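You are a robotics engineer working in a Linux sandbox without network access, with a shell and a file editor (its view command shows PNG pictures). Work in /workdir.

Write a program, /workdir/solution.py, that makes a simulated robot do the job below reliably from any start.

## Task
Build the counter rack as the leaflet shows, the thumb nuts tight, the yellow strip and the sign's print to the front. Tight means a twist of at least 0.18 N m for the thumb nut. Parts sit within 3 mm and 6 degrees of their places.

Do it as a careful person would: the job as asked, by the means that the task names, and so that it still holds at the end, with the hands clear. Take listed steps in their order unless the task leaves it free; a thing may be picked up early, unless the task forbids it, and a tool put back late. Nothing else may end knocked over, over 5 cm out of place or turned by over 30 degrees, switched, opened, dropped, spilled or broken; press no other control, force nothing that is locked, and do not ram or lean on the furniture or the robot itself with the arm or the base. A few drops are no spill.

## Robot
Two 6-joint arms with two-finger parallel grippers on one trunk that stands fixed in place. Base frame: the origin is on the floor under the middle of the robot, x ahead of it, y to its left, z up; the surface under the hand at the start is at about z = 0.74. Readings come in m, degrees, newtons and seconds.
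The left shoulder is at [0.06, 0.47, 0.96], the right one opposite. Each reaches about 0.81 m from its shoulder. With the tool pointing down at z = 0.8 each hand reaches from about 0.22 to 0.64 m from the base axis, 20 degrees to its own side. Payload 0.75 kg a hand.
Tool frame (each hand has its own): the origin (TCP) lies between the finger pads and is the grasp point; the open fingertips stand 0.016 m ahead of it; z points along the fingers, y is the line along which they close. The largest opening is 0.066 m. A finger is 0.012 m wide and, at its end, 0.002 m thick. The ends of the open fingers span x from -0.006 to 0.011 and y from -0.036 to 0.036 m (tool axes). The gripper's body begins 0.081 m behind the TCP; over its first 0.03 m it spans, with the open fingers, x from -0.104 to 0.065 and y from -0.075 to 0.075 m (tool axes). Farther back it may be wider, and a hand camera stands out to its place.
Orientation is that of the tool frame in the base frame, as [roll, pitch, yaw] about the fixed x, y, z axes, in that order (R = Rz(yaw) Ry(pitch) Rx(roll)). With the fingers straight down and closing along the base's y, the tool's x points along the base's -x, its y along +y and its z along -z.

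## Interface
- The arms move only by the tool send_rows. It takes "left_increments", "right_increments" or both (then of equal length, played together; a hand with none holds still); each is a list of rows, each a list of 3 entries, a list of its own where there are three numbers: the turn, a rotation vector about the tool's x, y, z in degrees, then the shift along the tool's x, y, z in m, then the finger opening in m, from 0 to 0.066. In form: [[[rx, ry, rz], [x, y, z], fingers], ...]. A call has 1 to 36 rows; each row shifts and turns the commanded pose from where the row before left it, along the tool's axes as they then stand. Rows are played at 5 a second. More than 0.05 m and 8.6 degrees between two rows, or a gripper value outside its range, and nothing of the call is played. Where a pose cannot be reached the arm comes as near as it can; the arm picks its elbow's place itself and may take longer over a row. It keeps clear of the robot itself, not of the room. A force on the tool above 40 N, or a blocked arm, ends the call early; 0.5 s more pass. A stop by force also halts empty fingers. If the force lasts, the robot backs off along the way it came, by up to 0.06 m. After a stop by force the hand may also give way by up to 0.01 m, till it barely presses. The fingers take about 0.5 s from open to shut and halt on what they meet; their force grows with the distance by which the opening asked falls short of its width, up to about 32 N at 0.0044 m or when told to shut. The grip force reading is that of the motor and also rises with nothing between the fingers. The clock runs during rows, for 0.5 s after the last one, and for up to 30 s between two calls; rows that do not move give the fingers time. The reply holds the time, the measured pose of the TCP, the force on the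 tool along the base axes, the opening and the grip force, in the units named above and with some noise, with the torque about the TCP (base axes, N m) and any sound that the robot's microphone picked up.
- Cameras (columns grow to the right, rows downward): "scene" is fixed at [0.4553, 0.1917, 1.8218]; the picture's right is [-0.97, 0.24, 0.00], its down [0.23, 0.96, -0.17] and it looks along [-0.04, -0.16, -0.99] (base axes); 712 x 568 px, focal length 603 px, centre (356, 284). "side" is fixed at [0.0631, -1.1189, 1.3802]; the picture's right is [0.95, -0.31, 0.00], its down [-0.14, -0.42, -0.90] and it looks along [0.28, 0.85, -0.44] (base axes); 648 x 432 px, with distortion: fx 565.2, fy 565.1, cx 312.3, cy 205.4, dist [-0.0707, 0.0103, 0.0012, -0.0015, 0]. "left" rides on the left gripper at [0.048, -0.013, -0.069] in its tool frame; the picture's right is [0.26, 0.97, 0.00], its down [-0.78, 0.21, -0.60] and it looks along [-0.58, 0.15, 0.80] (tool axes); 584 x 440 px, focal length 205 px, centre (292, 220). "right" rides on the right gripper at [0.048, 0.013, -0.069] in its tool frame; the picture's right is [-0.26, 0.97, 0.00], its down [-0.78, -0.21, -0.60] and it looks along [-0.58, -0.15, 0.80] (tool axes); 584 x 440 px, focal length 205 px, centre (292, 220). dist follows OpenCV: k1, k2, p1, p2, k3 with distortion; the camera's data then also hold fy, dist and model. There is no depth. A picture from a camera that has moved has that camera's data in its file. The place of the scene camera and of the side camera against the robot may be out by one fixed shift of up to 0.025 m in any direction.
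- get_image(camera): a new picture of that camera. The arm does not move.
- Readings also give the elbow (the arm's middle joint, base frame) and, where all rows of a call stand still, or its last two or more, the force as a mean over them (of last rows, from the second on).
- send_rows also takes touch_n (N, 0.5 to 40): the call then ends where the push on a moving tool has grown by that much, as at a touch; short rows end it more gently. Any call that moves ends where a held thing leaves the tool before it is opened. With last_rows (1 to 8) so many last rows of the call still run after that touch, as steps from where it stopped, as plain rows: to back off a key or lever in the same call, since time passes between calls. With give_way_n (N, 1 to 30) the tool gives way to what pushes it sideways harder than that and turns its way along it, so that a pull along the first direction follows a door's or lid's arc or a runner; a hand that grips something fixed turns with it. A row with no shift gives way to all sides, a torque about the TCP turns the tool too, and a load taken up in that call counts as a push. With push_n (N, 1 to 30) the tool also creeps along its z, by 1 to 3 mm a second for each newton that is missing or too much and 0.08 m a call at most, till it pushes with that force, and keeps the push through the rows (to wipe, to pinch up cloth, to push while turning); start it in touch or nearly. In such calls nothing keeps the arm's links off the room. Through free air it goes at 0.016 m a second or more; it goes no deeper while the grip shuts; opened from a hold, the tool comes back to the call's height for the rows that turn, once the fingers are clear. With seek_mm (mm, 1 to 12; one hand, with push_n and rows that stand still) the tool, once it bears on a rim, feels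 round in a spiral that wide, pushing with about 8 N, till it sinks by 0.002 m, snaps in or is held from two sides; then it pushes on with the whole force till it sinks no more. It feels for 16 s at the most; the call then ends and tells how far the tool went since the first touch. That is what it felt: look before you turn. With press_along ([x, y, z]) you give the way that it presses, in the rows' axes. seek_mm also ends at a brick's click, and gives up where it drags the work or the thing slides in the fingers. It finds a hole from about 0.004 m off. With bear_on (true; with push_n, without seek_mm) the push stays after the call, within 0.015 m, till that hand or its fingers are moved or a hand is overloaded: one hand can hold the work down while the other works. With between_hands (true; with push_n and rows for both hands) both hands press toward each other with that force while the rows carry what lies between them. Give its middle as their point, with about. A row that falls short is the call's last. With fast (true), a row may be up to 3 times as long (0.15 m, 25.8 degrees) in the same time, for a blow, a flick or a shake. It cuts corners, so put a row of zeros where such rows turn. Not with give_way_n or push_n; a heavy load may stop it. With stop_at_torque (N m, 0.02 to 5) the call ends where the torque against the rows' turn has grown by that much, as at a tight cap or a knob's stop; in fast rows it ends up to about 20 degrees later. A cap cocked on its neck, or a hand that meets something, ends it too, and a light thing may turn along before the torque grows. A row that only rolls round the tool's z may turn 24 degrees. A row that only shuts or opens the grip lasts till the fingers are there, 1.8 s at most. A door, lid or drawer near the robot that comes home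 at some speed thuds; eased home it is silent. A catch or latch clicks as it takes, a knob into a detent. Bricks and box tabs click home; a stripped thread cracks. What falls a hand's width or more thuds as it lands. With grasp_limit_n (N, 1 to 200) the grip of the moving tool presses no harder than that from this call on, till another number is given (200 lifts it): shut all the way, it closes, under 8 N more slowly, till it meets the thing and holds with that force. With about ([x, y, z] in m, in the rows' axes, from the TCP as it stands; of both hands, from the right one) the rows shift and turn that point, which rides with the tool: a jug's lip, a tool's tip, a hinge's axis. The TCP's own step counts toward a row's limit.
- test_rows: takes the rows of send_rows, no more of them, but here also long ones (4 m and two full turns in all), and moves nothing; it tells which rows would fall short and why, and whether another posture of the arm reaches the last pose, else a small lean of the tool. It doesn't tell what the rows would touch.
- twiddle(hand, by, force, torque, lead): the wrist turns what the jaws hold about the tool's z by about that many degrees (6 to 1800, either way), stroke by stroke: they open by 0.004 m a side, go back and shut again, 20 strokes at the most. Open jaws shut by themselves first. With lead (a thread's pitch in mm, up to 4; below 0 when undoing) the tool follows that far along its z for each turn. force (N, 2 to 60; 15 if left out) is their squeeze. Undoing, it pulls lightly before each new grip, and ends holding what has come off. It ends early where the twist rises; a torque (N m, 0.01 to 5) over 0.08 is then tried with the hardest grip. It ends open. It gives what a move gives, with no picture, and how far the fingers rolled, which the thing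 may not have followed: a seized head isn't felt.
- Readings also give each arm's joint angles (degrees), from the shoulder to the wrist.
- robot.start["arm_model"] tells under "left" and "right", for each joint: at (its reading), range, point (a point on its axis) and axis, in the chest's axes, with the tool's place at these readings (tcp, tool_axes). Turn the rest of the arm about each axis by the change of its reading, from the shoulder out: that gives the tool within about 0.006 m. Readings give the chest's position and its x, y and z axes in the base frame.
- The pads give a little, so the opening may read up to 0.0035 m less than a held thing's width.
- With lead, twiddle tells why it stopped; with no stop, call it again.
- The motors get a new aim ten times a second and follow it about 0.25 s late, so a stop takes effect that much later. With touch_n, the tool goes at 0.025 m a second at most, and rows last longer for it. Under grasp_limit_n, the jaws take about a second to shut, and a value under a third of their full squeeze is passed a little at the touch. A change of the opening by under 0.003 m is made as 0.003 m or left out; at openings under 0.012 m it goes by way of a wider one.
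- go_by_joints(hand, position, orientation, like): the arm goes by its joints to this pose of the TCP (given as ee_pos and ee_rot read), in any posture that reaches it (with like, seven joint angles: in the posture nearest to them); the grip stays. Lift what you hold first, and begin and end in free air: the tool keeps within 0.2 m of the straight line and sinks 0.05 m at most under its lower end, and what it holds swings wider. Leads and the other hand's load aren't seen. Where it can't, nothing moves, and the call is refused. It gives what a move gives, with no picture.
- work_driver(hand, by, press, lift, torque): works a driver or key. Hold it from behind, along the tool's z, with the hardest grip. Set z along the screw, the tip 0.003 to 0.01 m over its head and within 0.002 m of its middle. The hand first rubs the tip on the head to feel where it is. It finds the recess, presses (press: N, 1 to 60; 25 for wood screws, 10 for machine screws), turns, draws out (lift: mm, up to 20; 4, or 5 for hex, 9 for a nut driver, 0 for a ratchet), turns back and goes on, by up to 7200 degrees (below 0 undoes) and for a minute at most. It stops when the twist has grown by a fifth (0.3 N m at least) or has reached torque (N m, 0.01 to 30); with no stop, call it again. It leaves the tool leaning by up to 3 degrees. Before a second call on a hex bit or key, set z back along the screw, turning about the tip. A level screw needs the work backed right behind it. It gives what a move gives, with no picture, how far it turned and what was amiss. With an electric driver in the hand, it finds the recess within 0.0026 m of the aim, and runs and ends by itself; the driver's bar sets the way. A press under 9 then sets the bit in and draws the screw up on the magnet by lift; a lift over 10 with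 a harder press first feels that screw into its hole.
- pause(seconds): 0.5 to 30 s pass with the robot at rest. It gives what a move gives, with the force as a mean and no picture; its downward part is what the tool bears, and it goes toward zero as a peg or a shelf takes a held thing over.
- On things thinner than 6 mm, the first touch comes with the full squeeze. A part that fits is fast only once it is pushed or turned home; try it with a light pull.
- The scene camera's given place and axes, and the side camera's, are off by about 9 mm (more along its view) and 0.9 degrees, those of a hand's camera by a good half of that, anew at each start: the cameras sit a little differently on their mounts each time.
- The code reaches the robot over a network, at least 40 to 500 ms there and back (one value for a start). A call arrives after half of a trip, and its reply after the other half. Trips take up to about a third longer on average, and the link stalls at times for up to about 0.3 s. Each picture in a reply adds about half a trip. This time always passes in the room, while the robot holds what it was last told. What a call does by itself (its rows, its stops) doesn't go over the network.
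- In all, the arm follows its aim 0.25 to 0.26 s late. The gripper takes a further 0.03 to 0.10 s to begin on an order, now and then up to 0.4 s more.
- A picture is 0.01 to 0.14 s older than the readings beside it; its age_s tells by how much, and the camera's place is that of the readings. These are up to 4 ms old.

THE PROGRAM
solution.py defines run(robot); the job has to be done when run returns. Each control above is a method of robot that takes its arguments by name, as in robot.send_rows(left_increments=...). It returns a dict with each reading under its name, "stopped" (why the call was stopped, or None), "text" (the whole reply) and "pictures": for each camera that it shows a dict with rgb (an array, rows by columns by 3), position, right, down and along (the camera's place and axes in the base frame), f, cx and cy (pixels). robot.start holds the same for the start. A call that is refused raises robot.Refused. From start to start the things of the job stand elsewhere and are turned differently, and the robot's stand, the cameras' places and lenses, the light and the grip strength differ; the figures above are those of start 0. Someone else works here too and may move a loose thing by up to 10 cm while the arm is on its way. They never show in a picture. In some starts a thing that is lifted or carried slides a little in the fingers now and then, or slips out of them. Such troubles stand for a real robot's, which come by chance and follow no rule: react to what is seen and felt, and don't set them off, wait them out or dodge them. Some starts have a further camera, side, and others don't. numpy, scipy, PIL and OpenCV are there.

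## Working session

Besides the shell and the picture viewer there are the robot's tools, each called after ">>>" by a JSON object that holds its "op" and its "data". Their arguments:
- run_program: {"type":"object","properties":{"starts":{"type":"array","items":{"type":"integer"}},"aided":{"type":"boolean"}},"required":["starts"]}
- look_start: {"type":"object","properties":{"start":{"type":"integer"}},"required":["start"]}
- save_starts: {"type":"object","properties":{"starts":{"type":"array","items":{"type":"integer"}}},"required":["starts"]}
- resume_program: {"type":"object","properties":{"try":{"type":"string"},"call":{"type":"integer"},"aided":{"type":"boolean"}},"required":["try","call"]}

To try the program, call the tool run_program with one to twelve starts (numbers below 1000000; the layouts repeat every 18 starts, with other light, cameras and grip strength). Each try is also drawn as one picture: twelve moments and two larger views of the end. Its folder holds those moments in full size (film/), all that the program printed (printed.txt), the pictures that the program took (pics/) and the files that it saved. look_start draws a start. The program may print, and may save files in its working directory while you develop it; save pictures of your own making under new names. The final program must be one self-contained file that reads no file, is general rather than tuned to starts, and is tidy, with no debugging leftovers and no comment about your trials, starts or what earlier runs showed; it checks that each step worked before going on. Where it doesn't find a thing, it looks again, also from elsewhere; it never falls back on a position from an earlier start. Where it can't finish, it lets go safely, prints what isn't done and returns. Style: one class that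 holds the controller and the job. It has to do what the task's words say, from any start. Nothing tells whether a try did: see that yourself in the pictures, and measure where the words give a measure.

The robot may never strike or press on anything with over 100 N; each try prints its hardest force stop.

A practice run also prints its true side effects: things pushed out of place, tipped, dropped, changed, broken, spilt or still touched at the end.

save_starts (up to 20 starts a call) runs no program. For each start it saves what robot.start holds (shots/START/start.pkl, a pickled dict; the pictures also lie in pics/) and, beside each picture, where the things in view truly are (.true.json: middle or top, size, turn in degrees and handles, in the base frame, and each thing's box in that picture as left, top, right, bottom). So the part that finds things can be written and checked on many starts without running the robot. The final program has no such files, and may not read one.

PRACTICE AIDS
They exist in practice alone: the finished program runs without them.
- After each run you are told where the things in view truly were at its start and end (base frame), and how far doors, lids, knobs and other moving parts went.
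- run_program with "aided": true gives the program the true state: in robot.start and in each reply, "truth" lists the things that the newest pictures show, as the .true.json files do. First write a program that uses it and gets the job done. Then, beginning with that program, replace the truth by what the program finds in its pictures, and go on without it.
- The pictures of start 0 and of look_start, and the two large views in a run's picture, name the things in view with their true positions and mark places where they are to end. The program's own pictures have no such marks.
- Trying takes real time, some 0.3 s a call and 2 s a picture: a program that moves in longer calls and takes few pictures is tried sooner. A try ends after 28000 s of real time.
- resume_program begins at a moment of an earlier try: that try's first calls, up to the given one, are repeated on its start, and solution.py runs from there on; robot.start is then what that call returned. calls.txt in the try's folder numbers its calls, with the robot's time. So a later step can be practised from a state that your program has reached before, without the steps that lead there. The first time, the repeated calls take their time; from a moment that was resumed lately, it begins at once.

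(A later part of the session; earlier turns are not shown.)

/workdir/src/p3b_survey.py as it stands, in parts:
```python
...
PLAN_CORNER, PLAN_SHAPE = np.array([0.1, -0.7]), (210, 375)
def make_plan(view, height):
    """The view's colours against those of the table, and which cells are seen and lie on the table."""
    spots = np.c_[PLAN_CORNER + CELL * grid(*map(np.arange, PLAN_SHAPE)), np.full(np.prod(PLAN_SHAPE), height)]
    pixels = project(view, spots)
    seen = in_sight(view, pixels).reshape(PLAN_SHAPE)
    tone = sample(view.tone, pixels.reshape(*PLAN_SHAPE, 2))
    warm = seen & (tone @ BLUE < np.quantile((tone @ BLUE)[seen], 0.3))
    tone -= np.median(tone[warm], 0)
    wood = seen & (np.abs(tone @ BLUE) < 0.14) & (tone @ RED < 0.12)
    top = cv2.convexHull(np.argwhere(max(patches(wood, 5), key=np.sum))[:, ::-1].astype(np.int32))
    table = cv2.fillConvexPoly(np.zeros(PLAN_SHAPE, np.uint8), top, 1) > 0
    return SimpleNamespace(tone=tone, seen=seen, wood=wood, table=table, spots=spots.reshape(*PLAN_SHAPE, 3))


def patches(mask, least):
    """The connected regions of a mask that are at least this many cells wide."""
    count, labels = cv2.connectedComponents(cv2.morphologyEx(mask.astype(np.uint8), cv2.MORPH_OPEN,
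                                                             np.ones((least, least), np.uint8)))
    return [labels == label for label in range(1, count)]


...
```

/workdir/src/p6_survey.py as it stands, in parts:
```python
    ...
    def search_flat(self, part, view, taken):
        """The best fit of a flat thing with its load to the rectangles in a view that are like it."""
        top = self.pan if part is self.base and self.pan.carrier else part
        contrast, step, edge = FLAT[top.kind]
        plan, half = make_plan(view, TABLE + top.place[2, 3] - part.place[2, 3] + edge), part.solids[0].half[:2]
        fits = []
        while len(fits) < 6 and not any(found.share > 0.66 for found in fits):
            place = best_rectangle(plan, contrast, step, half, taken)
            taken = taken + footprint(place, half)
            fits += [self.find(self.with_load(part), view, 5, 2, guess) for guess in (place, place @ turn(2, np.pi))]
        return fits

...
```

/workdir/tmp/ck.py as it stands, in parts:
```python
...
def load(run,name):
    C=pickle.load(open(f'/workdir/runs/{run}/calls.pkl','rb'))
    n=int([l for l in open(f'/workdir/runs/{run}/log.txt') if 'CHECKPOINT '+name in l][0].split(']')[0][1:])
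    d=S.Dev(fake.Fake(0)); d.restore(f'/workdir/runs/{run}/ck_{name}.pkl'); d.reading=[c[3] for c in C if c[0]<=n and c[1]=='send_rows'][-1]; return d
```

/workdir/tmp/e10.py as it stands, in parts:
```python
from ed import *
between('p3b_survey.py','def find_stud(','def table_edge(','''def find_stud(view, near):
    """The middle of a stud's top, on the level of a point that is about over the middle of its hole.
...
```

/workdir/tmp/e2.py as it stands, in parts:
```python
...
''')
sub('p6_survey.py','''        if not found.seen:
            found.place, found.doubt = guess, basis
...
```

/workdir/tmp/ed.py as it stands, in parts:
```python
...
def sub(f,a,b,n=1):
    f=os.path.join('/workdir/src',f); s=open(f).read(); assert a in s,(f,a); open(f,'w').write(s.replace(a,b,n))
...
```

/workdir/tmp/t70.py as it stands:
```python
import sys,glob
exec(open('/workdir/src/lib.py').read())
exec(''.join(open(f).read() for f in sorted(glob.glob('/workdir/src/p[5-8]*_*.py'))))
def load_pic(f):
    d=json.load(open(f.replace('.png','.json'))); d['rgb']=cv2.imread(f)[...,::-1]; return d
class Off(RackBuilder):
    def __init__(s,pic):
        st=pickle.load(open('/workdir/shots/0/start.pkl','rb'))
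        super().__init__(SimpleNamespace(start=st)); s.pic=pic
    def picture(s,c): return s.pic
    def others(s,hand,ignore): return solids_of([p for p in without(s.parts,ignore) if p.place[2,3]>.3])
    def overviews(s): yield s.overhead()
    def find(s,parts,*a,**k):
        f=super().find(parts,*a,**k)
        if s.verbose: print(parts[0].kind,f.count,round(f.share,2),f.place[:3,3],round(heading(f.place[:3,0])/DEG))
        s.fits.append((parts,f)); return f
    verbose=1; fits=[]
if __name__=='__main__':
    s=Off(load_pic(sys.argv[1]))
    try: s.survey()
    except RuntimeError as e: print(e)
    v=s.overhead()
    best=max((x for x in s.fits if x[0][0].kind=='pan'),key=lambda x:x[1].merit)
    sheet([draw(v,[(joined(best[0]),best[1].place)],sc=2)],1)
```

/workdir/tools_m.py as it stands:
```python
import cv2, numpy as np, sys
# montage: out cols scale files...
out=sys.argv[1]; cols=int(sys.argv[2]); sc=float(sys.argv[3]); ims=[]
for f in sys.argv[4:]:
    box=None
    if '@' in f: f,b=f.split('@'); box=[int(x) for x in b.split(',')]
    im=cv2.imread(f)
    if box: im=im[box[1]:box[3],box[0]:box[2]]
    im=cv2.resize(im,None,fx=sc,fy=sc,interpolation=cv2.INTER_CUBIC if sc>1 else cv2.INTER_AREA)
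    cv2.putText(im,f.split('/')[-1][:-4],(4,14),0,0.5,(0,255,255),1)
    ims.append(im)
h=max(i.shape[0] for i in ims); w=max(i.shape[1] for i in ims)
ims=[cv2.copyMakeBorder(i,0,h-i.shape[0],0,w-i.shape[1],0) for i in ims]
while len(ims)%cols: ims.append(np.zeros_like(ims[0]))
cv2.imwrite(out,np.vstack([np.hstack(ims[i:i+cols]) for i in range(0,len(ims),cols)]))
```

View /workdir/tmp/a.png

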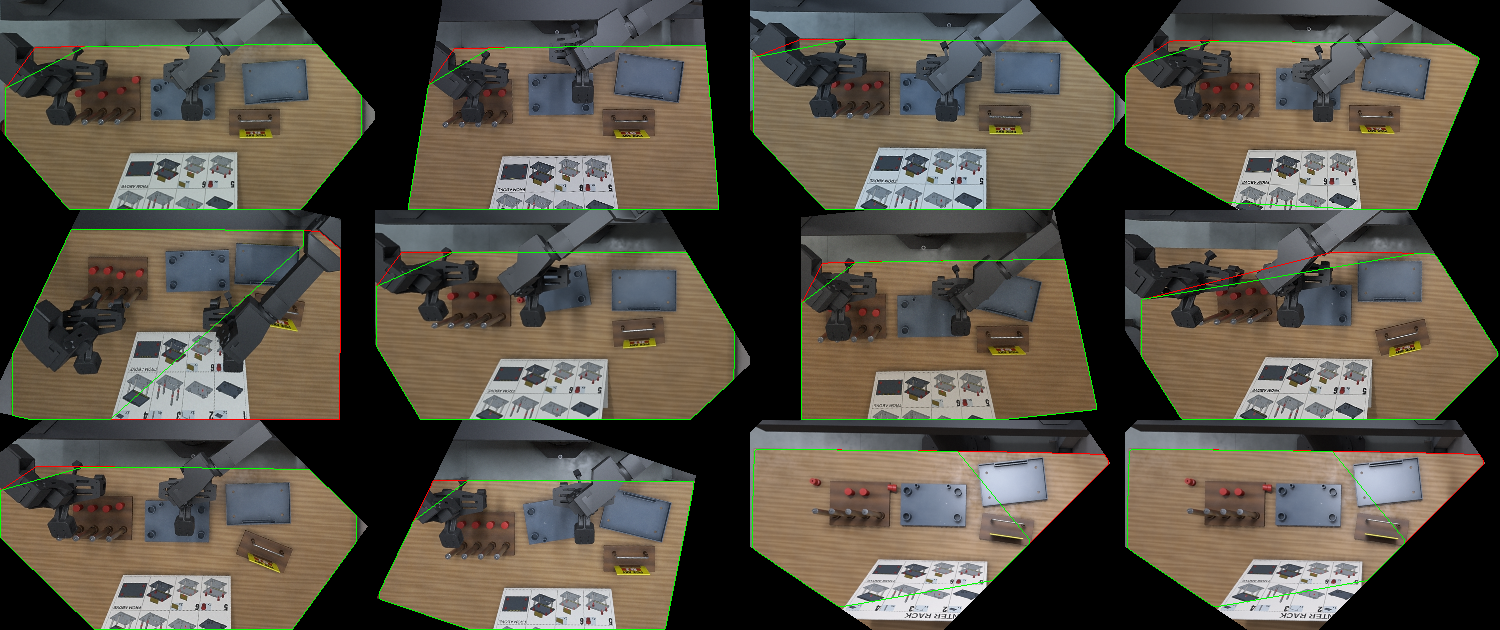

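```bash
cd /workdir/tmp; python3 - <<'E'
exec(open('ed.py').read())
sub('p3b_survey.py','''    top = cv2.convexHull(np.argwhere(max(patches(wood, 5), key=np.sum))[:, ::-1].astype(np.int32))
    table = cv2.fillConvexPoly(np.zeros(PLAN_SHAPE, np.uint8), top, 1) > 0
''','''    pieces = sorted(patches(wood, 5), key=np.sum, reverse=True) or [seen]
    top = pieces[:1] + [piece for piece in pieces if piece[pieces[0].any(1)].sum() > max(200, 0.9 * piece.sum())]
    hull = cv2.convexHull(np.argwhere(np.any(top, 0))[:, ::-1].astype(np.int32))
    table = cv2.fillConvexPoly(np.zeros(PLAN_SHAPE, np.uint8), hull, 1) > 0
''')
sub('p6_survey.py','''        while len(fits) < 6 and not any(found.share > 0.66 for found in fits):
            place''','''        while len(fits) < 10 and not any(found.share > 0.66 for found in fits):
            plan.table = plan.table if len(fits) < 6 else plan.seen
            place''')
E
cat ed.py; python3 t70.py ../runs/036_start72/pics/006_scene.png; cd ../runs/036_start66; grep -n "the top pan" log.txt | head; awk '/===== the top pan/{f=1} f' log.txt | cut -c1-230 | head -70
```

```text
import os
def sub(f,a,b,n=1):
    f=os.path.join('/workdir/src',f); s=open(f).read(); assert a in s,(f,a); open(f,'w').write(s.replace(a,b,n))
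def between(f,a,b,new):
    f=os.path.join('/workdir/src',f); s=open(f).read(); i=s.index(a); j=s.index(b,i) if b else len(s); open(f,'w').write(s[:i]+new+s[j:])
base 417 0.9 [0.4434 0.0417 0.7703] -91
base 389 0.84 [0.4435 0.0419 0.7711] 89
pan 352 0.56 [0.356  0.3464 0.7724] -84
pan 441 0.62 [0.3568 0.3458 0.7755] 96
pan 43 0.06 [ 0.464 -0.644  0.74 ] -180
pan 49 0.08 [ 0.464 -0.644  0.74 ] 0
pan 88 0.14 [ 0.48  -0.248  0.74 ] -84
pan 71 0.1 [ 0.48  -0.248  0.74 ] 96
pan 111 0.18 [ 0.148 -0.132  0.74 ] -90
pan 117 0.17 [ 0.148 -0.132  0.74 ] 90
pan 78 0.13 [0.144 0.124 0.74 ] -90
pan 119 0.17 [0.144 0.124 0.74 ] 90
post board 417 0.83 [ 0.4376 -0.2449  0.7666] -91
post board 131 0.26 [ 0.432 -0.248  0.74 ] 87
sign board 247 0.71 [0.5378 0.3226 0.781 ] -98
sign board 81 0.27 [0.536 0.324 0.74 ] 84
294:[264] ===== the top pan t 572.0 cpu 121
[264] ===== the top pan t 572.0 cpu 121
[266]   fit ['left'] pan 358 0.87 strain 0.5 [ 0.6 -0.7 -0.8 -0.1  0.  -0.3] sd [0.1 0.2 0.1]
[266]   fit ['left'] pan 294 0.66 strain 0.4 [-0.6  0.7 -0.8  0.1 -0.  -0.3] sd [0.2 0.2 0.2]
[266] PICK pan left cost 2.4 lean 24 24 [  1.  37.  99. -33.  48. 111.] [-44.  43.  56. -17.  63.  53.] to [0.3897 0.0127 0.8842]
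[268]   fit ['left'] pan 233 0.76 strain 0.4 [-0.9 -0.3 -0.2 -0.1 -0.   0.1] sd [0.5 0.1 0.3]
[271] settle left True 2 [-1.6  1.4 -1.6] -> [ 0.2  1.  -0.5] [-0.1 -0.   0.3]
[272]   fit ['left'] pan 194 0.78 strain 0.6 [ 0.3 -0.1 -0.6 -0.1 -0.  -0.3] sd [1.5 0.1 0.5]
[276]   fit ['left'] pan 127 0.69 strain 0.7 [ 0.2 -0.5  2.5 -1.7  0.2  0.1] sd [0.3 0.6 2.1]
[276]   fit ['left'] pan 84 0.59 strain 2.8 [ 14.8   0.9 -13.1   4.4   0.8   0.8] sd [0.9 0.2 1.2]
[276]   fit ['left'] pan 127 0.69 strain 0.6 [ 0.1 -0.6  2.9 -1.9  0.3  0.1] sd [0.3 0.6 2.3]
[276]   fit ['left'] pan 89 0.49 strain 0.6 [-0.  -0.6  1.6 -0.4  0.7  0.2] sd [4.4 0.7 2.9]
[276]   fit ['left'] pan 74 0.51 strain 3.1 [10.9 -2.  12.6 -1.   1.   0.2] sd [0.7 0.5 2. ]
[276]   fit ['left'] pan 97 0.4 strain 2.9 [14.4  4.7 -1.9  7.2 -3.9  0.8] sd [0.6 0.3 1.2]
[276]   held [-1.2  0.1  0.9  1.5  0.3 -0.8] open 0.0144 [([0.424, 0.392, 0.798], -86.0, 1, [0.786, 0.81])]
[278]   fit ['right'] base+ 539 0.83 strain 2.7 [-0.1 -2.1 -3.  -2.2 -0.2 -0.2] sd [0.2 0.2 0.3]
[279] STOP send_rows stopped in row 4 (left hand): the held thing left the tool; the commanded pose is now the measured one
[279] FAULT stopped in row 4 (left hand): the held thing left the tool; the commanded pose is now the measured one ['fit_pan', 'mount', 'insert', 'bring_over', 'bring_over', 'travel', 'follow', 'play', 'send']
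[287] SURVEY edge 0.28400000000000003 leaflet [0.708 0.026] [('base', [7, 2, 0, 1]), ('pan', [5, 3, -5, 1]), ('post board', [0.496, -0.252, 0.752]), ('sign board', [0.587, 0.315, 0.757]), ('nut', [9, 4, 1]), ('nut', [9, 3, 2]), ('
[289]   fit ['left'] pan 387 0.85 strain 5.7 [ 1.1 -1.4  4.5 -0.4 -1.9 -0.5] sd [0.2 0.1 0.1]
[289]   fit ['left'] pan 314 0.65 strain 6.0 [-1.1  1.4  4.8  0.1  2.  -0.5] sd [0.2 0.1 0.2]
[289] FAULT there is no grip for the pan ['fit_pan', 'mount']
[294] SURVEY edge 0.28400000000000003 leaflet [0.708 0.026] [('base', [7, 2, 0, 1]), ('pan', [4, 3, -5, 1]), ('post board', [0.496, -0.253, 0.752]), ('sign board', [0.587, 0.315, 0.757]), ('nut', [9, 4, 1]), ('nut', [9, 3, 2]), ('
[296]   fit ['left'] pan 385 0.81 strain 5.7 [ 1.  -0.7  4.7 -0.3 -1.9 -0.1] sd [0.2 0.1 0.1]
[296]   fit ['left'] pan 321 0.65 strain 6.1 [-0.8  0.7  5.   0.1  2.1 -0.1] sd [0.2 0.1 0.2]
[296] FAULT there is no grip for the pan ['fit_pan', 'mount']
[301] SURVEY edge 0.28400000000000003 leaflet [0.708 0.026] [('base', [7, 2, 0, 1]), ('pan', [4, 3, -5, 1]), ('post board', [0.496, -0.253, 0.752]), ('sign board', [0.587, 0.315, 0.757]), ('nut', [9, 4, 1]), ('nut', [9, 3, 2]), ('
[303]   fit ['left'] pan 396 0.84 strain 5.8 [ 1.2 -0.3  4.7 -0.3 -1.9 -0.1] sd [0.2 0.1 0.1]
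[303]   fit ['left'] pan 302 0.61 strain 5.8 [-1.3  0.2  5.3 -0.1  1.9 -0.1] sd [0.2 0.1 0.2]
[303] FAULT there is no grip for the pan ['fit_pan', 'mount']
[308] SURVEY edge 0.28400000000000003 leaflet [0.708 0.026] [('base', [7, 2, 0, 1]), ('pan', [5, 3, -5, 1]), ('post board', [0.496, -0.253, 0.752]), ('sign board', [0.587, 0.315, 0.757]), ('nut', [9, 4, 1]), ('nut', [9, 3, 2]), ('
[310]   fit ['left'] pan 395 0.84 strain 5.9 [ 1.  -0.4  4.8 -0.3 -1.9 -0.1] sd [0.1 0.1 0.1]
[310]   fit ['left'] pan 317 0.65 strain 5.9 [-1.   0.5  5.1  0.1  2.  -0.1] sd [0.2 0.1 0.2]
[310] FAULT there is no grip for the pan ['fit_pan', 'mount']
[310] CHECKPOINT thetoppan
[310] ===== clearing the hands t 673.0 cpu 145
[311] CHECKPOINT clearingthehands
```

```bash
cd /workdir; ls runs/036_start66/pics/*scene.png | tail -2; python3 tools_m.py tmp/o.png 2 0.65 runs/036_start66/v289_pan.jpg $(ls runs/036_start66/pics/*scene.png | tail -1); sed -n 200,400p src/p5_control.py; sed -n 135,283p src/p3_parts.py | grep -n "def pan_outline" -A28
```

```text
runs/036_start66/pics/341_scene.png
runs/036_start66/pics/348_scene.png
        self.play({hand: np.linspace(arm.aim, self.aim_for(hand, arm.goal), 4)[1:]})

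    def set_grip(self, hand, opening):
        self.send({hand: self.rows_still(hand, 2, opening)})

    # ---------------------------------------------------------------- keeping clear

    def others(self, hand, ignore):
        """The solids of the trunk, the wall beside the table, all parts but these and the hands but this one."""
        for holder, arm in self.arms.items():
            if arm.held:
                arm.held.place = self.tool(holder) @ arm.hold
        hands = [other for other in HANDS if other != hand and other not in ignore]
        return (TRUNK_SOLIDS + moved(self.leaflet.place, WALL_SOLIDS) + solids_of(without(self.parts, ignore))
                + self.reserved + [solid for other in hands for solid in arm_solids(other, self.tool(other))])

    def clearances(self, hand, tools, opening, ignore=(), loaded=True):
        """How far the hand, with what it holds, is from everything else at each of these poses."""
        arm, points = self.arms[hand], hand_points(opening)
        if arm.held and loaded:
            points = np.vstack([points, apply(arm.hold, arm.held.points)])
        swept = np.vstack([part for tool in tools for part in (apply(tool, points), forearm_points(hand, tool))])
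        gaps = distances(swept, TABLE_SOLIDS + self.others(hand, [arm.held, *ignore]), 0.05).reshape(len(tools), -1)
        return (gaps - np.r_[0.04 * np.clip(-points[:, 2], 0, 0.1), np.zeros(len(FOREARM_POINTS))]).min(1)

    def raised(self, hand, tool, height):
        """The pose lifted to a height and drawn towards the shoulder as far as the reach demands."""
        lifted = shift(z=max(0, height - tool[2, 3])) @ tool
        wrist = to_wrist(hand, lifted)
        reach = np.clip(norm(to_wrist(hand, tool)), REACH - 0.01, REACH + 3 * MM)
        excess = norm(wrist[:2]) - np.sqrt(max(reach ** 2 - wrist[2] ** 2, 0.01))
        return shift(*(-max(excess, 0) * unit(wrist[:2]))) @ lifted

    def route(self, hand, start, goal, height, side):
        """Joint angles by way of a height; ends that lie farther left than the side are drawn in to it up there."""
        legs = []
        for tool in (start, goal):
            rises = np.linspace(tool[2, 3], height, 1 + max(0, int((height - tool[2, 3]) / 0.01)))
            steps = [(0, z) for z in rises] + [(y, height) for y in np.arange(0.01, tool[1, 3] - side, 0.01)]
            legs.append([backward(hand, self.raised(hand, shift(y=-y) @ tool, z)) for y, z in steps])
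        up, down = legs
        across = np.linspace(up[-1], down[-1], 2 + int(np.abs(up[-1] - down[-1]).max() / (3 * DEG)))
        return np.clip(up + list(across) + down[::-1], JOINT_LOW - DEG, JOINT_HIGH + DEG)

    def best_route(self, hand, goal, opening, ignore=()):
        """The lowest route that keeps clear of everything known, and by how much it falls short of that."""
        start, routes = self.planned(hand), []
        heights = np.r_[0, np.arange(min(start[2, 3], goal[2, 3]) + 0.02, 1.12, 0.02)]
        for side, height in product((1, self.leaflet.place[1, 3] + 0.42), heights):
            path = self.route(hand, start, goal, height, side)
            tools = np.array([forward(hand, q) for q in path])
            gaps = self.clearances(hand, tools, opening, ignore)
            # Near its ends a route may pass closer to things, as far as the ends themselves do.
            needed = np.min([max(gaps[end], 0) - 3 * MM + 0.4 * norm(tools[:, :2, 3] - tools[end, :2, 3])
                             + 0.04 * norm(tools[:, :3, 0] - tools[end, :3, 0]) for end in (0, -1)], 0)
            needed[:4] = np.minimum(needed[:4], gaps[0] - 3 * MM)
            routes.append(((np.minimum(needed, 0.025) - gaps).max(), path))
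            if routes[-1][0] <= 0:
                break
        return min(routes, key=lambda route: route[0])

    def travel(self, hand, goal, grip=None, rest=2, other_stays=False):
        """Goes to a pose through free air; the other hand makes way if need be, unless it has to stay."""
        arm, opening = self.arms[hand], max(self.opening(hand), grip or 0)
        lack, path = self.best_route(hand, goal, opening)
        if lack > 0 and not other_stays and self.park(OTHER[hand], other_stays=True):
            lack, path = self.best_route(hand, goal, opening)
        if lack > 0.012:
            raise RuntimeError("the %s hand has no clear way" % hand)
        if not arm.aim_known:
            self.regain_aim(hand)
        if not arm.held:
            arm.bias = np.zeros(6)
        arm.grip = arm.grip if grip is None else grip
        if not self.follow({hand: path}, rest=rest):
            raise RuntimeError("the %s arm fell short on its way" % hand)

    def park(self, hand, other_stays=False):
        """Takes a hand out to its side; tells whether it had to move."""
        options = [pointing(hand, (0.3, y * SIDE[hand], 1.05), np.pi) for y in (0.66, 0.6, 0.54, 0.48)]
        aside = options[np.argmax(np.minimum(self.clearances(hand, options, OPEN, HANDS), 0.045))]
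        away = norm(aside[:3, 3] - self.tool(hand)[:3, 3]) > 0.04
        if away:
            self.travel(hand, aside, rest=0, other_stays=other_stays)
        return away

    def make_room(self, hand, spot):
        """Parks the other hand if it is near a spot where this one is to work."""
        if norm((self.tool(OTHER[hand])[:3, 3] - spot)[:2]) < 0.36:
            self.park(OTHER[hand])

    # ---------------------------------------------------------------- seeing

    def picture(self, camera):
        return self.robot.get_image(camera=camera)["pictures"][camera]

    def look(self, hand, doubt=(1.5, 0.3)):
        """A view from a hand's camera, with the camera and the tool at their true poses within a doubt."""
        arm, picture = self.arms[hand], self.picture(hand)
        if arm.rated_mount is None:
            arm.mount = arm.rated_mount = inverse(self.read_pose(hand)) @ camera_pose(picture)
        joints = backward(hand, camera_pose(picture) @ inverse(arm.rated_mount))
        tool = forward(hand, joints + arm.offset)
        view = make_view(picture, tool @ arm.mount)
        view.hand, view.joints, view.tool, view.opening, view.doubt = hand, joints, tool, self.opening(hand), doubt
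        mask_fingers(view, tool, view.opening)
        return view

    def vantage(self, hand, points, span, yaw=0, lean=0, ignore=(), aside=0, around=()):
        """A clear pose from which the hand's camera sees all the points, with what is around them in its picture.

        It comes as near as it can to this distance, heading (from the shoulder's side) and lean, in degrees.
        """
        points = np.reshape(points, (-1, 3))
        framed = np.vstack([points, np.reshape(around, (-1, 3))])
        centre, screens = framed.mean(0), self.others(hand, ignore)
        inward = heading(SHOULDER[hand] - centre) + aside * DEG
        options = grid((0, 0.03, 0.06, 0.1, 0.14), (0, 30, -30, 60, -60, 90, -90, 180), np.arange(0, 80, 8),
                       (0, 20, -20, 40, -40, 65, -65))
        costs = np.abs(options - [0, 0, lean, 0]) @ [30, 1 / 40, 1 / 12, 1 / 45]
        for farther, spin, tilt, swing in options[np.argsort(costs, kind="stable")]:
            spot = LENS + (span + farther) * np.array([-0.16, 0, 1])
            tool = (pose(centre) @ turn(2, inward + swing * DEG) @ turn(1, tilt * DEG)
                    @ turn(2, (yaw + spin - swing) * DEG) @ turn(0, np.pi) @ pose(-spot))
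            x, y, z = (apply(inverse(tool), framed) - LENS).T
            if ((x < 0.14 * z) & (x > -0.5 * z) & (np.abs(y) < 0.6 * z)).all() and reachable(hand, tool, REACH - 0.012):
                eye = apply(tool, LENS)
                covered = (hidden(points + 0.016 * unit(eye - points), eye, screens).any()
                           or hidden(framed, eye, TRUNK_SOLIDS, 0.015).any())
                if not covered and self.clearances(hand, [tool], OPEN, [h for h in ignore if h in HANDS]) > 0.025:
                    return tool
        raise RuntimeError("the %s hand can't get a view" % hand)

    def find_mount(self, view):
        """Finds from the fingers' outline how the camera sits on the hand."""
        arm = self.arms[view.hand]
        view.camera, view.free = arm.rated_mount, np.ones_like(view.free)
        fingers = [target(view, lambda eye: finger_outline(view.opening), np.eye(4),
                          spread(np.eye(4), arm.rated_mount, 5, 0.35))]
        found = fit(fingers, seek(fingers, scales=(10, 7, 5, 3, 2, 1.5)))
        if found.share < 0.6:
            raise RuntimeError("the %s fingers aren't seen" % view.hand)
        arm.mount = inverse(found.place) @ arm.rated_mount
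        arm.fingers = (arm.mount, found.information)
        view.camera, view.slopes = view.tool @ arm.mount, {}
        mask_fingers(view, view.tool, view.opening)

    def solve_offsets(self, base, sightings):
        """Fits joint offsets, camera mounts and the base's place to views of the base; gives the misfits."""
        def root(information, floor):
            return np.linalg.inv(np.linalg.cholesky(np.linalg.inv(information + np.eye(6)) + floor @ floor.T))

        def unpack(x):
            for i, hand in enumerate(HANDS):
                arm = self.arms[hand]
                arm.offset = x[12 * i:12 * i + 6]
                if arm.rated_mount is not None:
                    arm.mount = arm.rated_mount @ from_twist(x[12 * i + 6:12 * i + 12])
            base.place = shift(*x[24:27]) @ first @ turn(2, x[27])

        def residuals(x):
            unpack(x)
            terms = [weight @ to_twist(inverse(seen) @ inverse(forward(hand, q + self.arms[hand].offset)
                                                               @ self.arms[hand].mount) @ base.place)
                     for (hand, q, seen, _), weight in zip(sightings, weights)]
            terms += [weight @ to_twist(self.arms[hand].fingers[0] @ inverse(self.arms[hand].mount))
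                      for hand, weight in finger_weights.items()]
            return np.r_[np.ravel(terms), x / scale]

        first = level(base.place, TABLE)
        scale = np.r_[np.tile(np.r_[[1.5 * DEG] * 6, [5 * MM] * 3, [0.35 * DEG] * 3], 2), 0.02, 0.02, 0.001, 0.1]
        weights = [root(information, spread(seen, np.eye(4), 0.5, 0.1)) for _, _, seen, information in sightings]
        finger_weights = {hand: root(self.arms[hand].fingers[1], spread(np.eye(4), np.eye(4), 0.3, 0.15))
                          for hand in {sighting[0] for sighting in sightings}}
        solution = least_squares(residuals, np.zeros(28), x_scale=scale, loss="soft_l1", f_scale=2)
        return norm(residuals(solution.x)[:6 * len(sightings)].reshape(-1, 6))

    def calibrate(self, base):
        """Views the base from several sides with each hand to learn where the hands truly are."""
        sightings = []
        for hand in HANDS:
            for k, (roll, span, tilt) in enumerate(((0, 0.27, 0), (70, 0.22, 0), (140, 0.25, 16), (-90, 0.24, 8))):
                self.travel(hand, self.vantage(hand, base.place[:3, 3], span, SIDE[hand] * roll, tilt, [base]), OPEN)
                view = self.look(hand)
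                if k == 0:
                    self.find_mount(view)
                doubt = (10, 2.2) if k == 0 else (5, 1.2)
                basis = np.hstack([spread(base.place, view.camera, *doubt),
                                   spread(base.place, base.place, (doubt[0], doubt[0], 0), (0, 0, doubt[1]))])
                found = locate(target(view, base.outline, base.place, basis, self.others(hand, [base])))
                if found.share > 0.45 and found.count > 80:
                    sightings.append((hand, view.joints, inverse(view.camera) @ found.place, found.information))
                    self.solve_offsets(base, sightings)
                    self.arms[hand].goal = self.joints(hand)
            self.park(hand)
            if sum(sighting[0] == hand for sighting in sightings) < 3:
                raise RuntimeError("the %s hand doesn't see the base" % hand)

28:def pan_outline(eye):
29-    rim, floor = (rectangle((0, 0, z), HALF_LENGTH - PAN_WALL, HALF_DEPTH - PAN_WALL, sign * BRIGHT)
30-                  for z, sign in ((PAN_HEIGHT, -1), (PAN_FLOOR, 1)))
31-    rim[facing(rim, eye), 9:] = ANY
32-    edges = [block_outline((0, 0), HALF_LENGTH, HALF_DEPTH, 0, PAN_HEIGHT, eye, BLUE, BLUE + BRIGHT / 2, ANY),
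33-             block_outline((0, SLOT_Y), *SLOT_HALF, PAN_FLOOR, SLOT_TOP, eye, ANY, BRIGHT, -BRIGHT),
34-             rim, floor[~facing(floor, eye)]]
35-    edges += [ring((x, y, PAN_FLOOR), HOLE_RADIUS, ANY, 16) for x, y in SOCKETS]
36-    if eye[2] < 0.3:
37-        edges += [line((x, y, PAN_FLOOR), (x, y, SLOT_TOP), (-x, 0, 0), ANY, 2 * MM)
38-                  for x, y in grid((-1, 1), (-1, 1)) * SLOT_HALF + (0, SLOT_Y)]
39-    if 0.6 * norm(eye) < eye[2] < 0.3:
40-        groove = rectangle((0, SLOT_Y, SLOT_TOP), *GROOVE_HALF, -BRIGHT, 4 * MM)
41-        edges.append(groove[facing(groove, eye) | (abs(eye[1] - SLOT_Y) < 0.2 * eye[2])])
42-    if eye[1] < -HALF_DEPTH - 0.05 * norm(eye):
43-        wall = shift(0, -HALF_DEPTH, PAN_HEIGHT / 2) @ turn(0, np.pi / 2)
44-        edges.append(placed(wall, rectangle((0, 0, 0), *STRIP_HALF, YELLOW, 4 * MM)))
45-    return unhidden(edges, eye, PAN_SOLIDS)
46-
47-
48-def post_outline(eye):
49-    foot = ring((0, 0, 0), POST_RADIUS, ANY)
50-    edges = [ring((0, 0, POST_SHOULDER), POST_RADIUS, BLUE, 32), foot[facing(foot, eye)]]
51-    if norm(eye[:2]) > 2 * POST_RADIUS:
52-        edges += [rod((0, 0, 0), (0, 0, POST_SHOULDER), POST_RADIUS, eye, ANY),
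53-                  rod((0, 0, POST_SHOULDER + 4 * MM), (0, 0, POST_TOP - MM), STUD_RADIUS, eye, ANY)]
54-    return unhidden(edges, eye, POST_SOLIDS)
55-
56-
```

View /workdir/tmp/o.png

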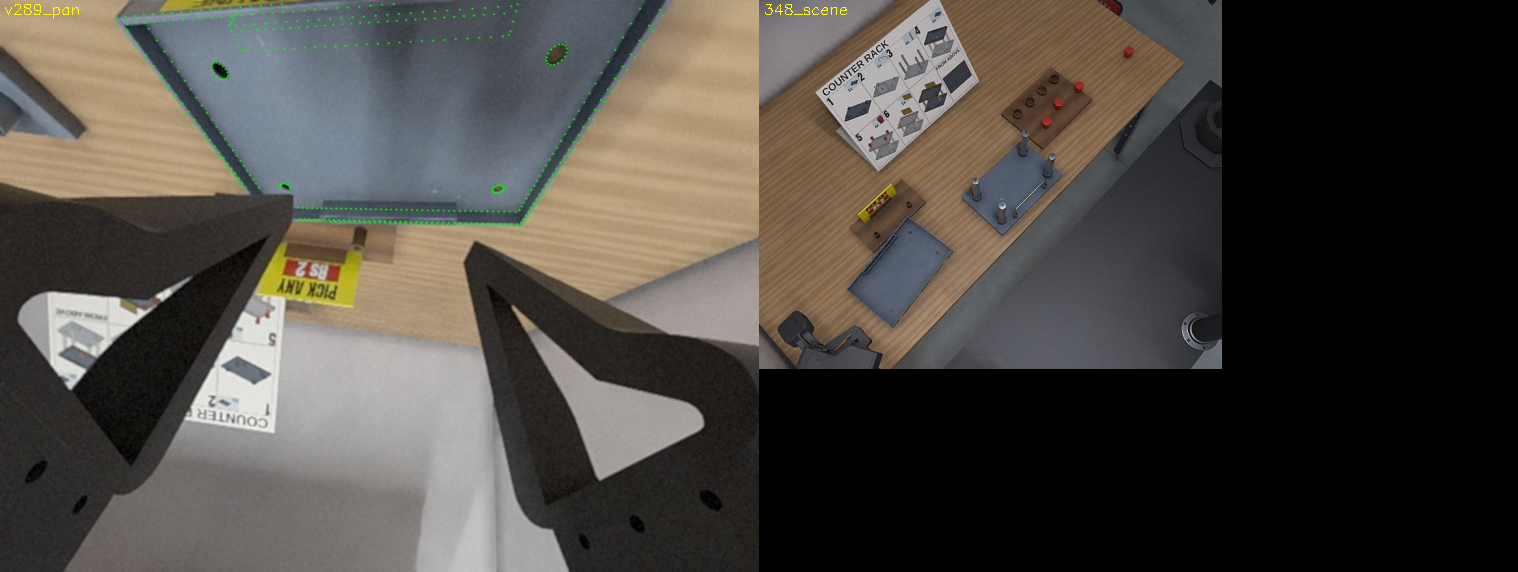

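```bash
cd /workdir/runs; for r in 03[2-6]_start*; do awk -v r=$r '/=====/{s=$0; sub(/.*===== /,"",s); sub(/ t .*/,"",s)} /FAULT/{f=$0; sub(/^[^ ]* FAULT /,"",f); sub(/ \[.*/,"",f); if (f!=last) print r, "|", s, "|", substr(f,1,70); last=f}' $r/log.txt; done | grep -v "^03[23]" ; grep -l "left the tool" 0*/log.txt; ls -d 03[2-6]_start* | wc -l
```

```text
034_start20 | the base | stopped in row 5 (left hand): the force on the tool passed its limit a
034_start20 | the top pan | the pan can't be brought to its place as it is held
034_start26 | the base | stopped in row 4 (right hand): the force on the tool passed its limit 
034_start26 | the base | stopped in row 5 (right hand): the force on the tool passed its limit 
034_start29 | sorting the nuts | the right arm fell short on its way
034_start29 | sorting the nuts | there is no room to put the nut down
034_start35 | nut 1 | the nut isn't where it was
034_start35 | nut 3 | the nut doesn't slip onto the stud
034_start36 | the top pan | there is no grip for the pan
034_start39 | the top pan | stopped in row 5 (left hand): the force on the tool passed its limit a
034_start41 | the top pan | stopped in row 6 (left hand): the held thing left the tool; the comman
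034_start41 | the top pan | stopped in row 8 (left hand): the held thing left the tool; the comman
034_start46 | the guard | the fingers don't hold the guard
034_start46 | the guard | the guard isn't where it was
035_start29 | sorting the nuts | stopped in row 33 (left hand): the force on the tool passed its limit 
035_start36 | nut 1 | the nut doesn't meet the stud
035_start46 | sorting the nuts | the nut isn't where it was
035_start59 | nut 4 | the nut isn't where it was
035_start66 | sorting the nuts | a nut isn't where it was
035_start71 | nut 3 | the nut doesn't stay on the stud
035_start71 | nut 3 | there is no grip for a nut
036_start29 | nut 1 | the nut doesn't slip onto the stud
036_start44 | sorting the nuts | a nut isn't where it was
036_start47 | nut 1 | the nut doesn't meet the stud
036_start47 | nut 2 | the top pan isn't where it was
036_start50 | nut 3 | the nut doesn't stay on the stud
036_start50 | nut 3 | there is no grip for a nut
036_start55 | nut 2 | stopped in row 3 (left hand): the held thing left the tool; the comman
036_start55 | nut 3 | the nut doesn't stay on the stud
036_start55 | nut 3 | there is no grip for a nut
036_start55 | nut 3 | the nut isn't where it was
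036_start56 | sorting the nuts | a nut isn't where it was
036_start58 | nut 1 | the nut isn't where it was
036_start60 | sorting the nuts | a nut isn't where it was
036_start66 | the top pan | stopped in row 4 (left hand): the held thing left the tool; the comman
036_start66 | the top pan | there is no grip for the pan
036_start71 | the base | the base isn't where it was
036_start72 | finding the parts | the pan isn't found
009_start4/log.txt
024_start2/log.txt
029_start21/log.txt
033_start29/log.txt
033_start35/log.txt
033_start36/log.txt
033_start46/log.txt
034_start41/log.txt
036_start55/log.txt
036_start66/log.txt
48
```

```bash
cd /workdir/runs; awk '/===== nut 3/{f=1} f' 036_start50/log.txt | cut -c1-200 | awk '/PICK/{g=1} g' | head -34; python3 - <<'E'
import pickle
C=pickle.load(open('/workdir/runs/036_start50/calls.pkl','rb'))
r=[c for c in C if c[1]=='get_image' and c[3].get('truth')][-30][3]
for t in r['truth']: print(t)
E
```

```text
[475] PICK nut right cost 1.1 lean 0 4 [ 31.  34.  96.  -0.  50. -14.] [54. 48. 41. -0. 87. -6.] to [ 0.3995 -0.0012  0.8885]
[477]   fit ['right'] nut 25 0.89 strain 0.5 [-1.3 -0.9 -0.2 -0.  -0.   0. ] sd [0.6 0.5 1.4]
[479] settle right True 1 [-2.  -0.8 -1.8] -> [ 0.  -0.5  0. ] [-0.  -0.3 -0.1]
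[483]   fit ['right'] nut 23 1.0 strain 0.7 [-0.8 -0.3  0.1 -0.8  0.1 -0. ] sd [0.6 0.3 0.8]
[483]   held [-0.9 -0.1 -0.2 -0.8 -0.1  0. ] open 0.0263 [([0.451, -0.236, 0.785], 90.0, 0, [0.769, 0.8])]
[487]   fit ['right'] nut 23 0.96 strain 1.0 [-1.6 -0.2 -0.2 -0.4  1.4  0. ] sd [0.6 0.3 0.8]
[487]   fit ['right'] pan 168 0.72 strain 1.8 [-3.2 -1.   2.8 -0.3  0.1  0.6] sd [0.2 0.2 0.6]
[487]   stud [-0.9 -2.   0. ]
[491] settle right True 3 [-0.2  1.2 -3.9] -> [-0.2 -0.4  1.5] [-0.3 -0.  -0. ]
[492] LOWER 1 of 2 2.1 F [13.6, 20.6, 2.3]
[493] DIP top [392.3   3.9 894.8] rest [0.1 2.7 4.4] F [13.6, 20.6, 2.3] (array([ 90.7,  38.4, 175. ]), 'tilt', 3, 'yaw', -166, [0.899, 0.932])
[496]   fit ['right'] nut 22 0.96 strain 1.1 [-1.6 -0.1 -0.2 -0.3  1.6 -0. ] sd [0.6 0.3 0.8]
[496]   fit ['right'] pan 194 0.75 strain 1.0 [ 0.1  0.2 -0.  -0.3 -0.1  0.1] sd [0.2 0.2 0.6]
[496]   stud [-2.6 -3.4  0. ]
[499] settle right True 2 [ 0.4 -0.4  4. ] -> [ 0.4  0.3 -0.2] [-0.  -0.1 -0.1]
[500] LOWER 1 of 1 6.2 F [13.1, 20.7, 2.6]
[501] DIP top [397.1  -1.  899.2] rest [ 1.2  0.1 -1.4] F [13.1, 20.7, 2.6] (array([ 98.8,  44.3, 174. ]), 'tilt', 3, 'yaw', -167, [0.898, 0.93])
[504]   fit ['right'] nut 22 0.96 strain 1.0 [-1.6 -0.1 -0.2 -0.2  1.5  0. ] sd [0.6 0.3 0.8]
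[504]   fit ['right'] pan 187 0.71 strain 0.5 [-0.1 -0.2 -0.6 -0.1 -0.1  0. ] sd [0.3 0.2 0.8]
[504]   stud [-2.7 -3.6  0. ]
[507] settle right True 2 [ 0.5 -0.4 -0.8] -> [ 0.3 -0.   0. ] [-0.1 -0.1 -0.2]
[508] LOWER 1 of 1 7.6 F [12.9, 19.3, 1.4]
[509] DIP top [396.8  -1.  899.2] rest [ 0.5  0.  -2.6] F [12.9, 19.3, 1.4] (array([ 98.8,  43.3, 173. ]), 'tilt', 3, 'yaw', -166, [0.897, 0.929])
[512]   fit ['right'] nut 3 0.07 strain 1.3 [-0.5 -1.9  0.2  0.  -0.  -0. ] sd [1.1 0.6 1.4]
[512]   fit ['right'] nut 1 0.03 strain 0.3 [-0.4  0.2  0.2  0.  -0.   0. ] sd [1.2 1.3 1.4]
[512] FAULT the nut doesn't stay on the stud ['fit_nut', 'start_nut']
[517] SURVEY edge 0.28 leaflet [0.7   0.126] [('base', [1, -1, 0, 0]), ('pan', [0, -2, 0, 0]), ('post board', [0.487, -0.159, 0.752]), ('sign board', [0.581, 0.402, 0.757]), ('nut', [-4, -3, 0]), ('nu
[521] nut examined True [0, -3, 0] tilt 81 [([0.379, 0.003, 0.897], 123.0, 81, [0.875, 0.919])]
[521] FAULT there is no grip for a nut ['fit_nut', 'start_nut', 'fetch_nut', 'move_nut']
[526] SURVEY edge 0.28 leaflet [0.7   0.126] [('base', [1, -1, 0, 0]), ('pan', [0, -2, 0, 0]), ('post board', [0.488, -0.158, 0.752]), ('sign board', [0.58, 0.402, 0.757]), ('nut', [-4, -3, 0]), ('nut
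[526] FAULT there is no grip for a nut ['fit_nut', 'start_nut', 'fetch_nut', 'move_nut']
[529] SURVEY edge 0.28 leaflet [0.7   0.126] [('base', [1, -1, 0, 0]), ('pan', [0, -2, 0, 0]), ('post board', [0.491, -0.158, 0.752]), ('sign board', [0.58, 0.402, 0.757]), ('nut', [-4, -3, 0]), ('nut
[529] FAULT there is no grip for a nut ['fit_nut', 'start_nut', 'fetch_nut', 'move_nut']
[532] SURVEY edge 0.28 leaflet [0.7   0.126] [('base', [1, -1, 0, 0]), ('pan', [0, -2, 0, 0]), ('post board', [0.491, -0.158, 0.752]), ('sign board', [0.58, 0.402, 0.757]), ('nut', [-4, -3, 0]), ('nut
{'name': 'rack base', 'centre': [0.351, 0.097, 0.759], 'size': [0.25, 0.16, 0.038], 'yaw': -89.0, 'tilt': 0, 'foot_top_z': [0.74, 0.778]}
{'name': 'top pan', 'centre': [0.35, 0.098, 0.892], 'size': [0.25, 0.16, 0.022], 'yaw': -90.0, 'tilt': 0, 'foot_top_z': [0.881, 0.903]}
{'name': 'rack post', 'centre': [0.398, 0.192, 0.825], 'size': [0.02, 0.02, 0.138], 'yaw': 151.0, 'tilt': 0, 'foot_top_z': [0.756, 0.894]}
{'name': 'rack post', 'centre': [0.302, 0.192, 0.825], 'size': [0.02, 0.02, 0.138], 'yaw': 15.0, 'tilt': 0, 'foot_top_z': [0.756, 0.894]}
{'name': 'rack post', 'centre': [0.399, 0.002, 0.825], 'size': [0.02, 0.02, 0.138], 'yaw': -89.0, 'tilt': 0, 'foot_top_z': [0.756, 0.894]}
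{'name': 'rack post', 'centre': [0.303, 0.002, 0.825], 'size': [0.02, 0.02, 0.138], 'yaw': -44.0, 'tilt': 0, 'foot_top_z': [0.756, 0.894]}
{'name': 'wire guard', 'centre': [0.282, 0.097, 0.785], 'size': [0.126, 0.006, 0.058], 'yaw': -89.0, 'tilt': 0, 'foot_top_z': [0.756, 0.814]}
{'name': 'price sign', 'centre': [0.606, 0.404, 0.787], 'size': [0.12, 0.003, 0.075], 'yaw': -93.0, 'tilt': 0, 'foot_top_z': [0.75, 0.825]}
{'name': 'thumb nut', 'centre': [0.344, -0.186, 0.755], 'size': [0.028, 0.028, 0.031], 'yaw': -70.0, 'tilt': 0, 'foot_top_z': [0.74, 0.771]}
{'name': 'thumb nut', 'centre': [0.4, 0.187, 0.968], 'size': [0.028, 0.028, 0.031], 'yaw': 60.0, 'tilt': 0, 'foot_top_z': [0.953, 0.984]}
{'name': 'thumb nut', 'centre': [0.448, -0.183, 0.765], 'size': [0.028, 0.028, 0.031], 'yaw': 90.0, 'tilt': 0, 'foot_top_z': [0.75, 0.781]}
{'name': 'thumb nut', 'centre': [0.448, -0.239, 0.765], 'size': [0.028, 0.028, 0.031], 'yaw': 90.0, 'tilt': 0, 'foot_top_z': [0.75, 0.781]}
{'name': 'sign board', 'centre': [0.578, 0.406, 0.757], 'size': [0.2, 0.1, 0.034], 'yaw': -93.0, 'tilt': 0, 'foot_top_z': [0.74, 0.774]}
{'name': 'counter rack leaflet', 'centre': [0.798, 0.13, 0.873], 'size': [0.42, 0.193, 0.265], 'yaw': -90.0, 'tilt': 0, 'foot_top_z': [0.74, 1.005]}
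{'name': 'post board', 'centre': [0.488, -0.155, 0.752], 'size': [0.23, 0.17, 0.024], 'yaw': -90.0, 'tilt': 0, 'foot_top_z': [0.74, 0.764]}
```

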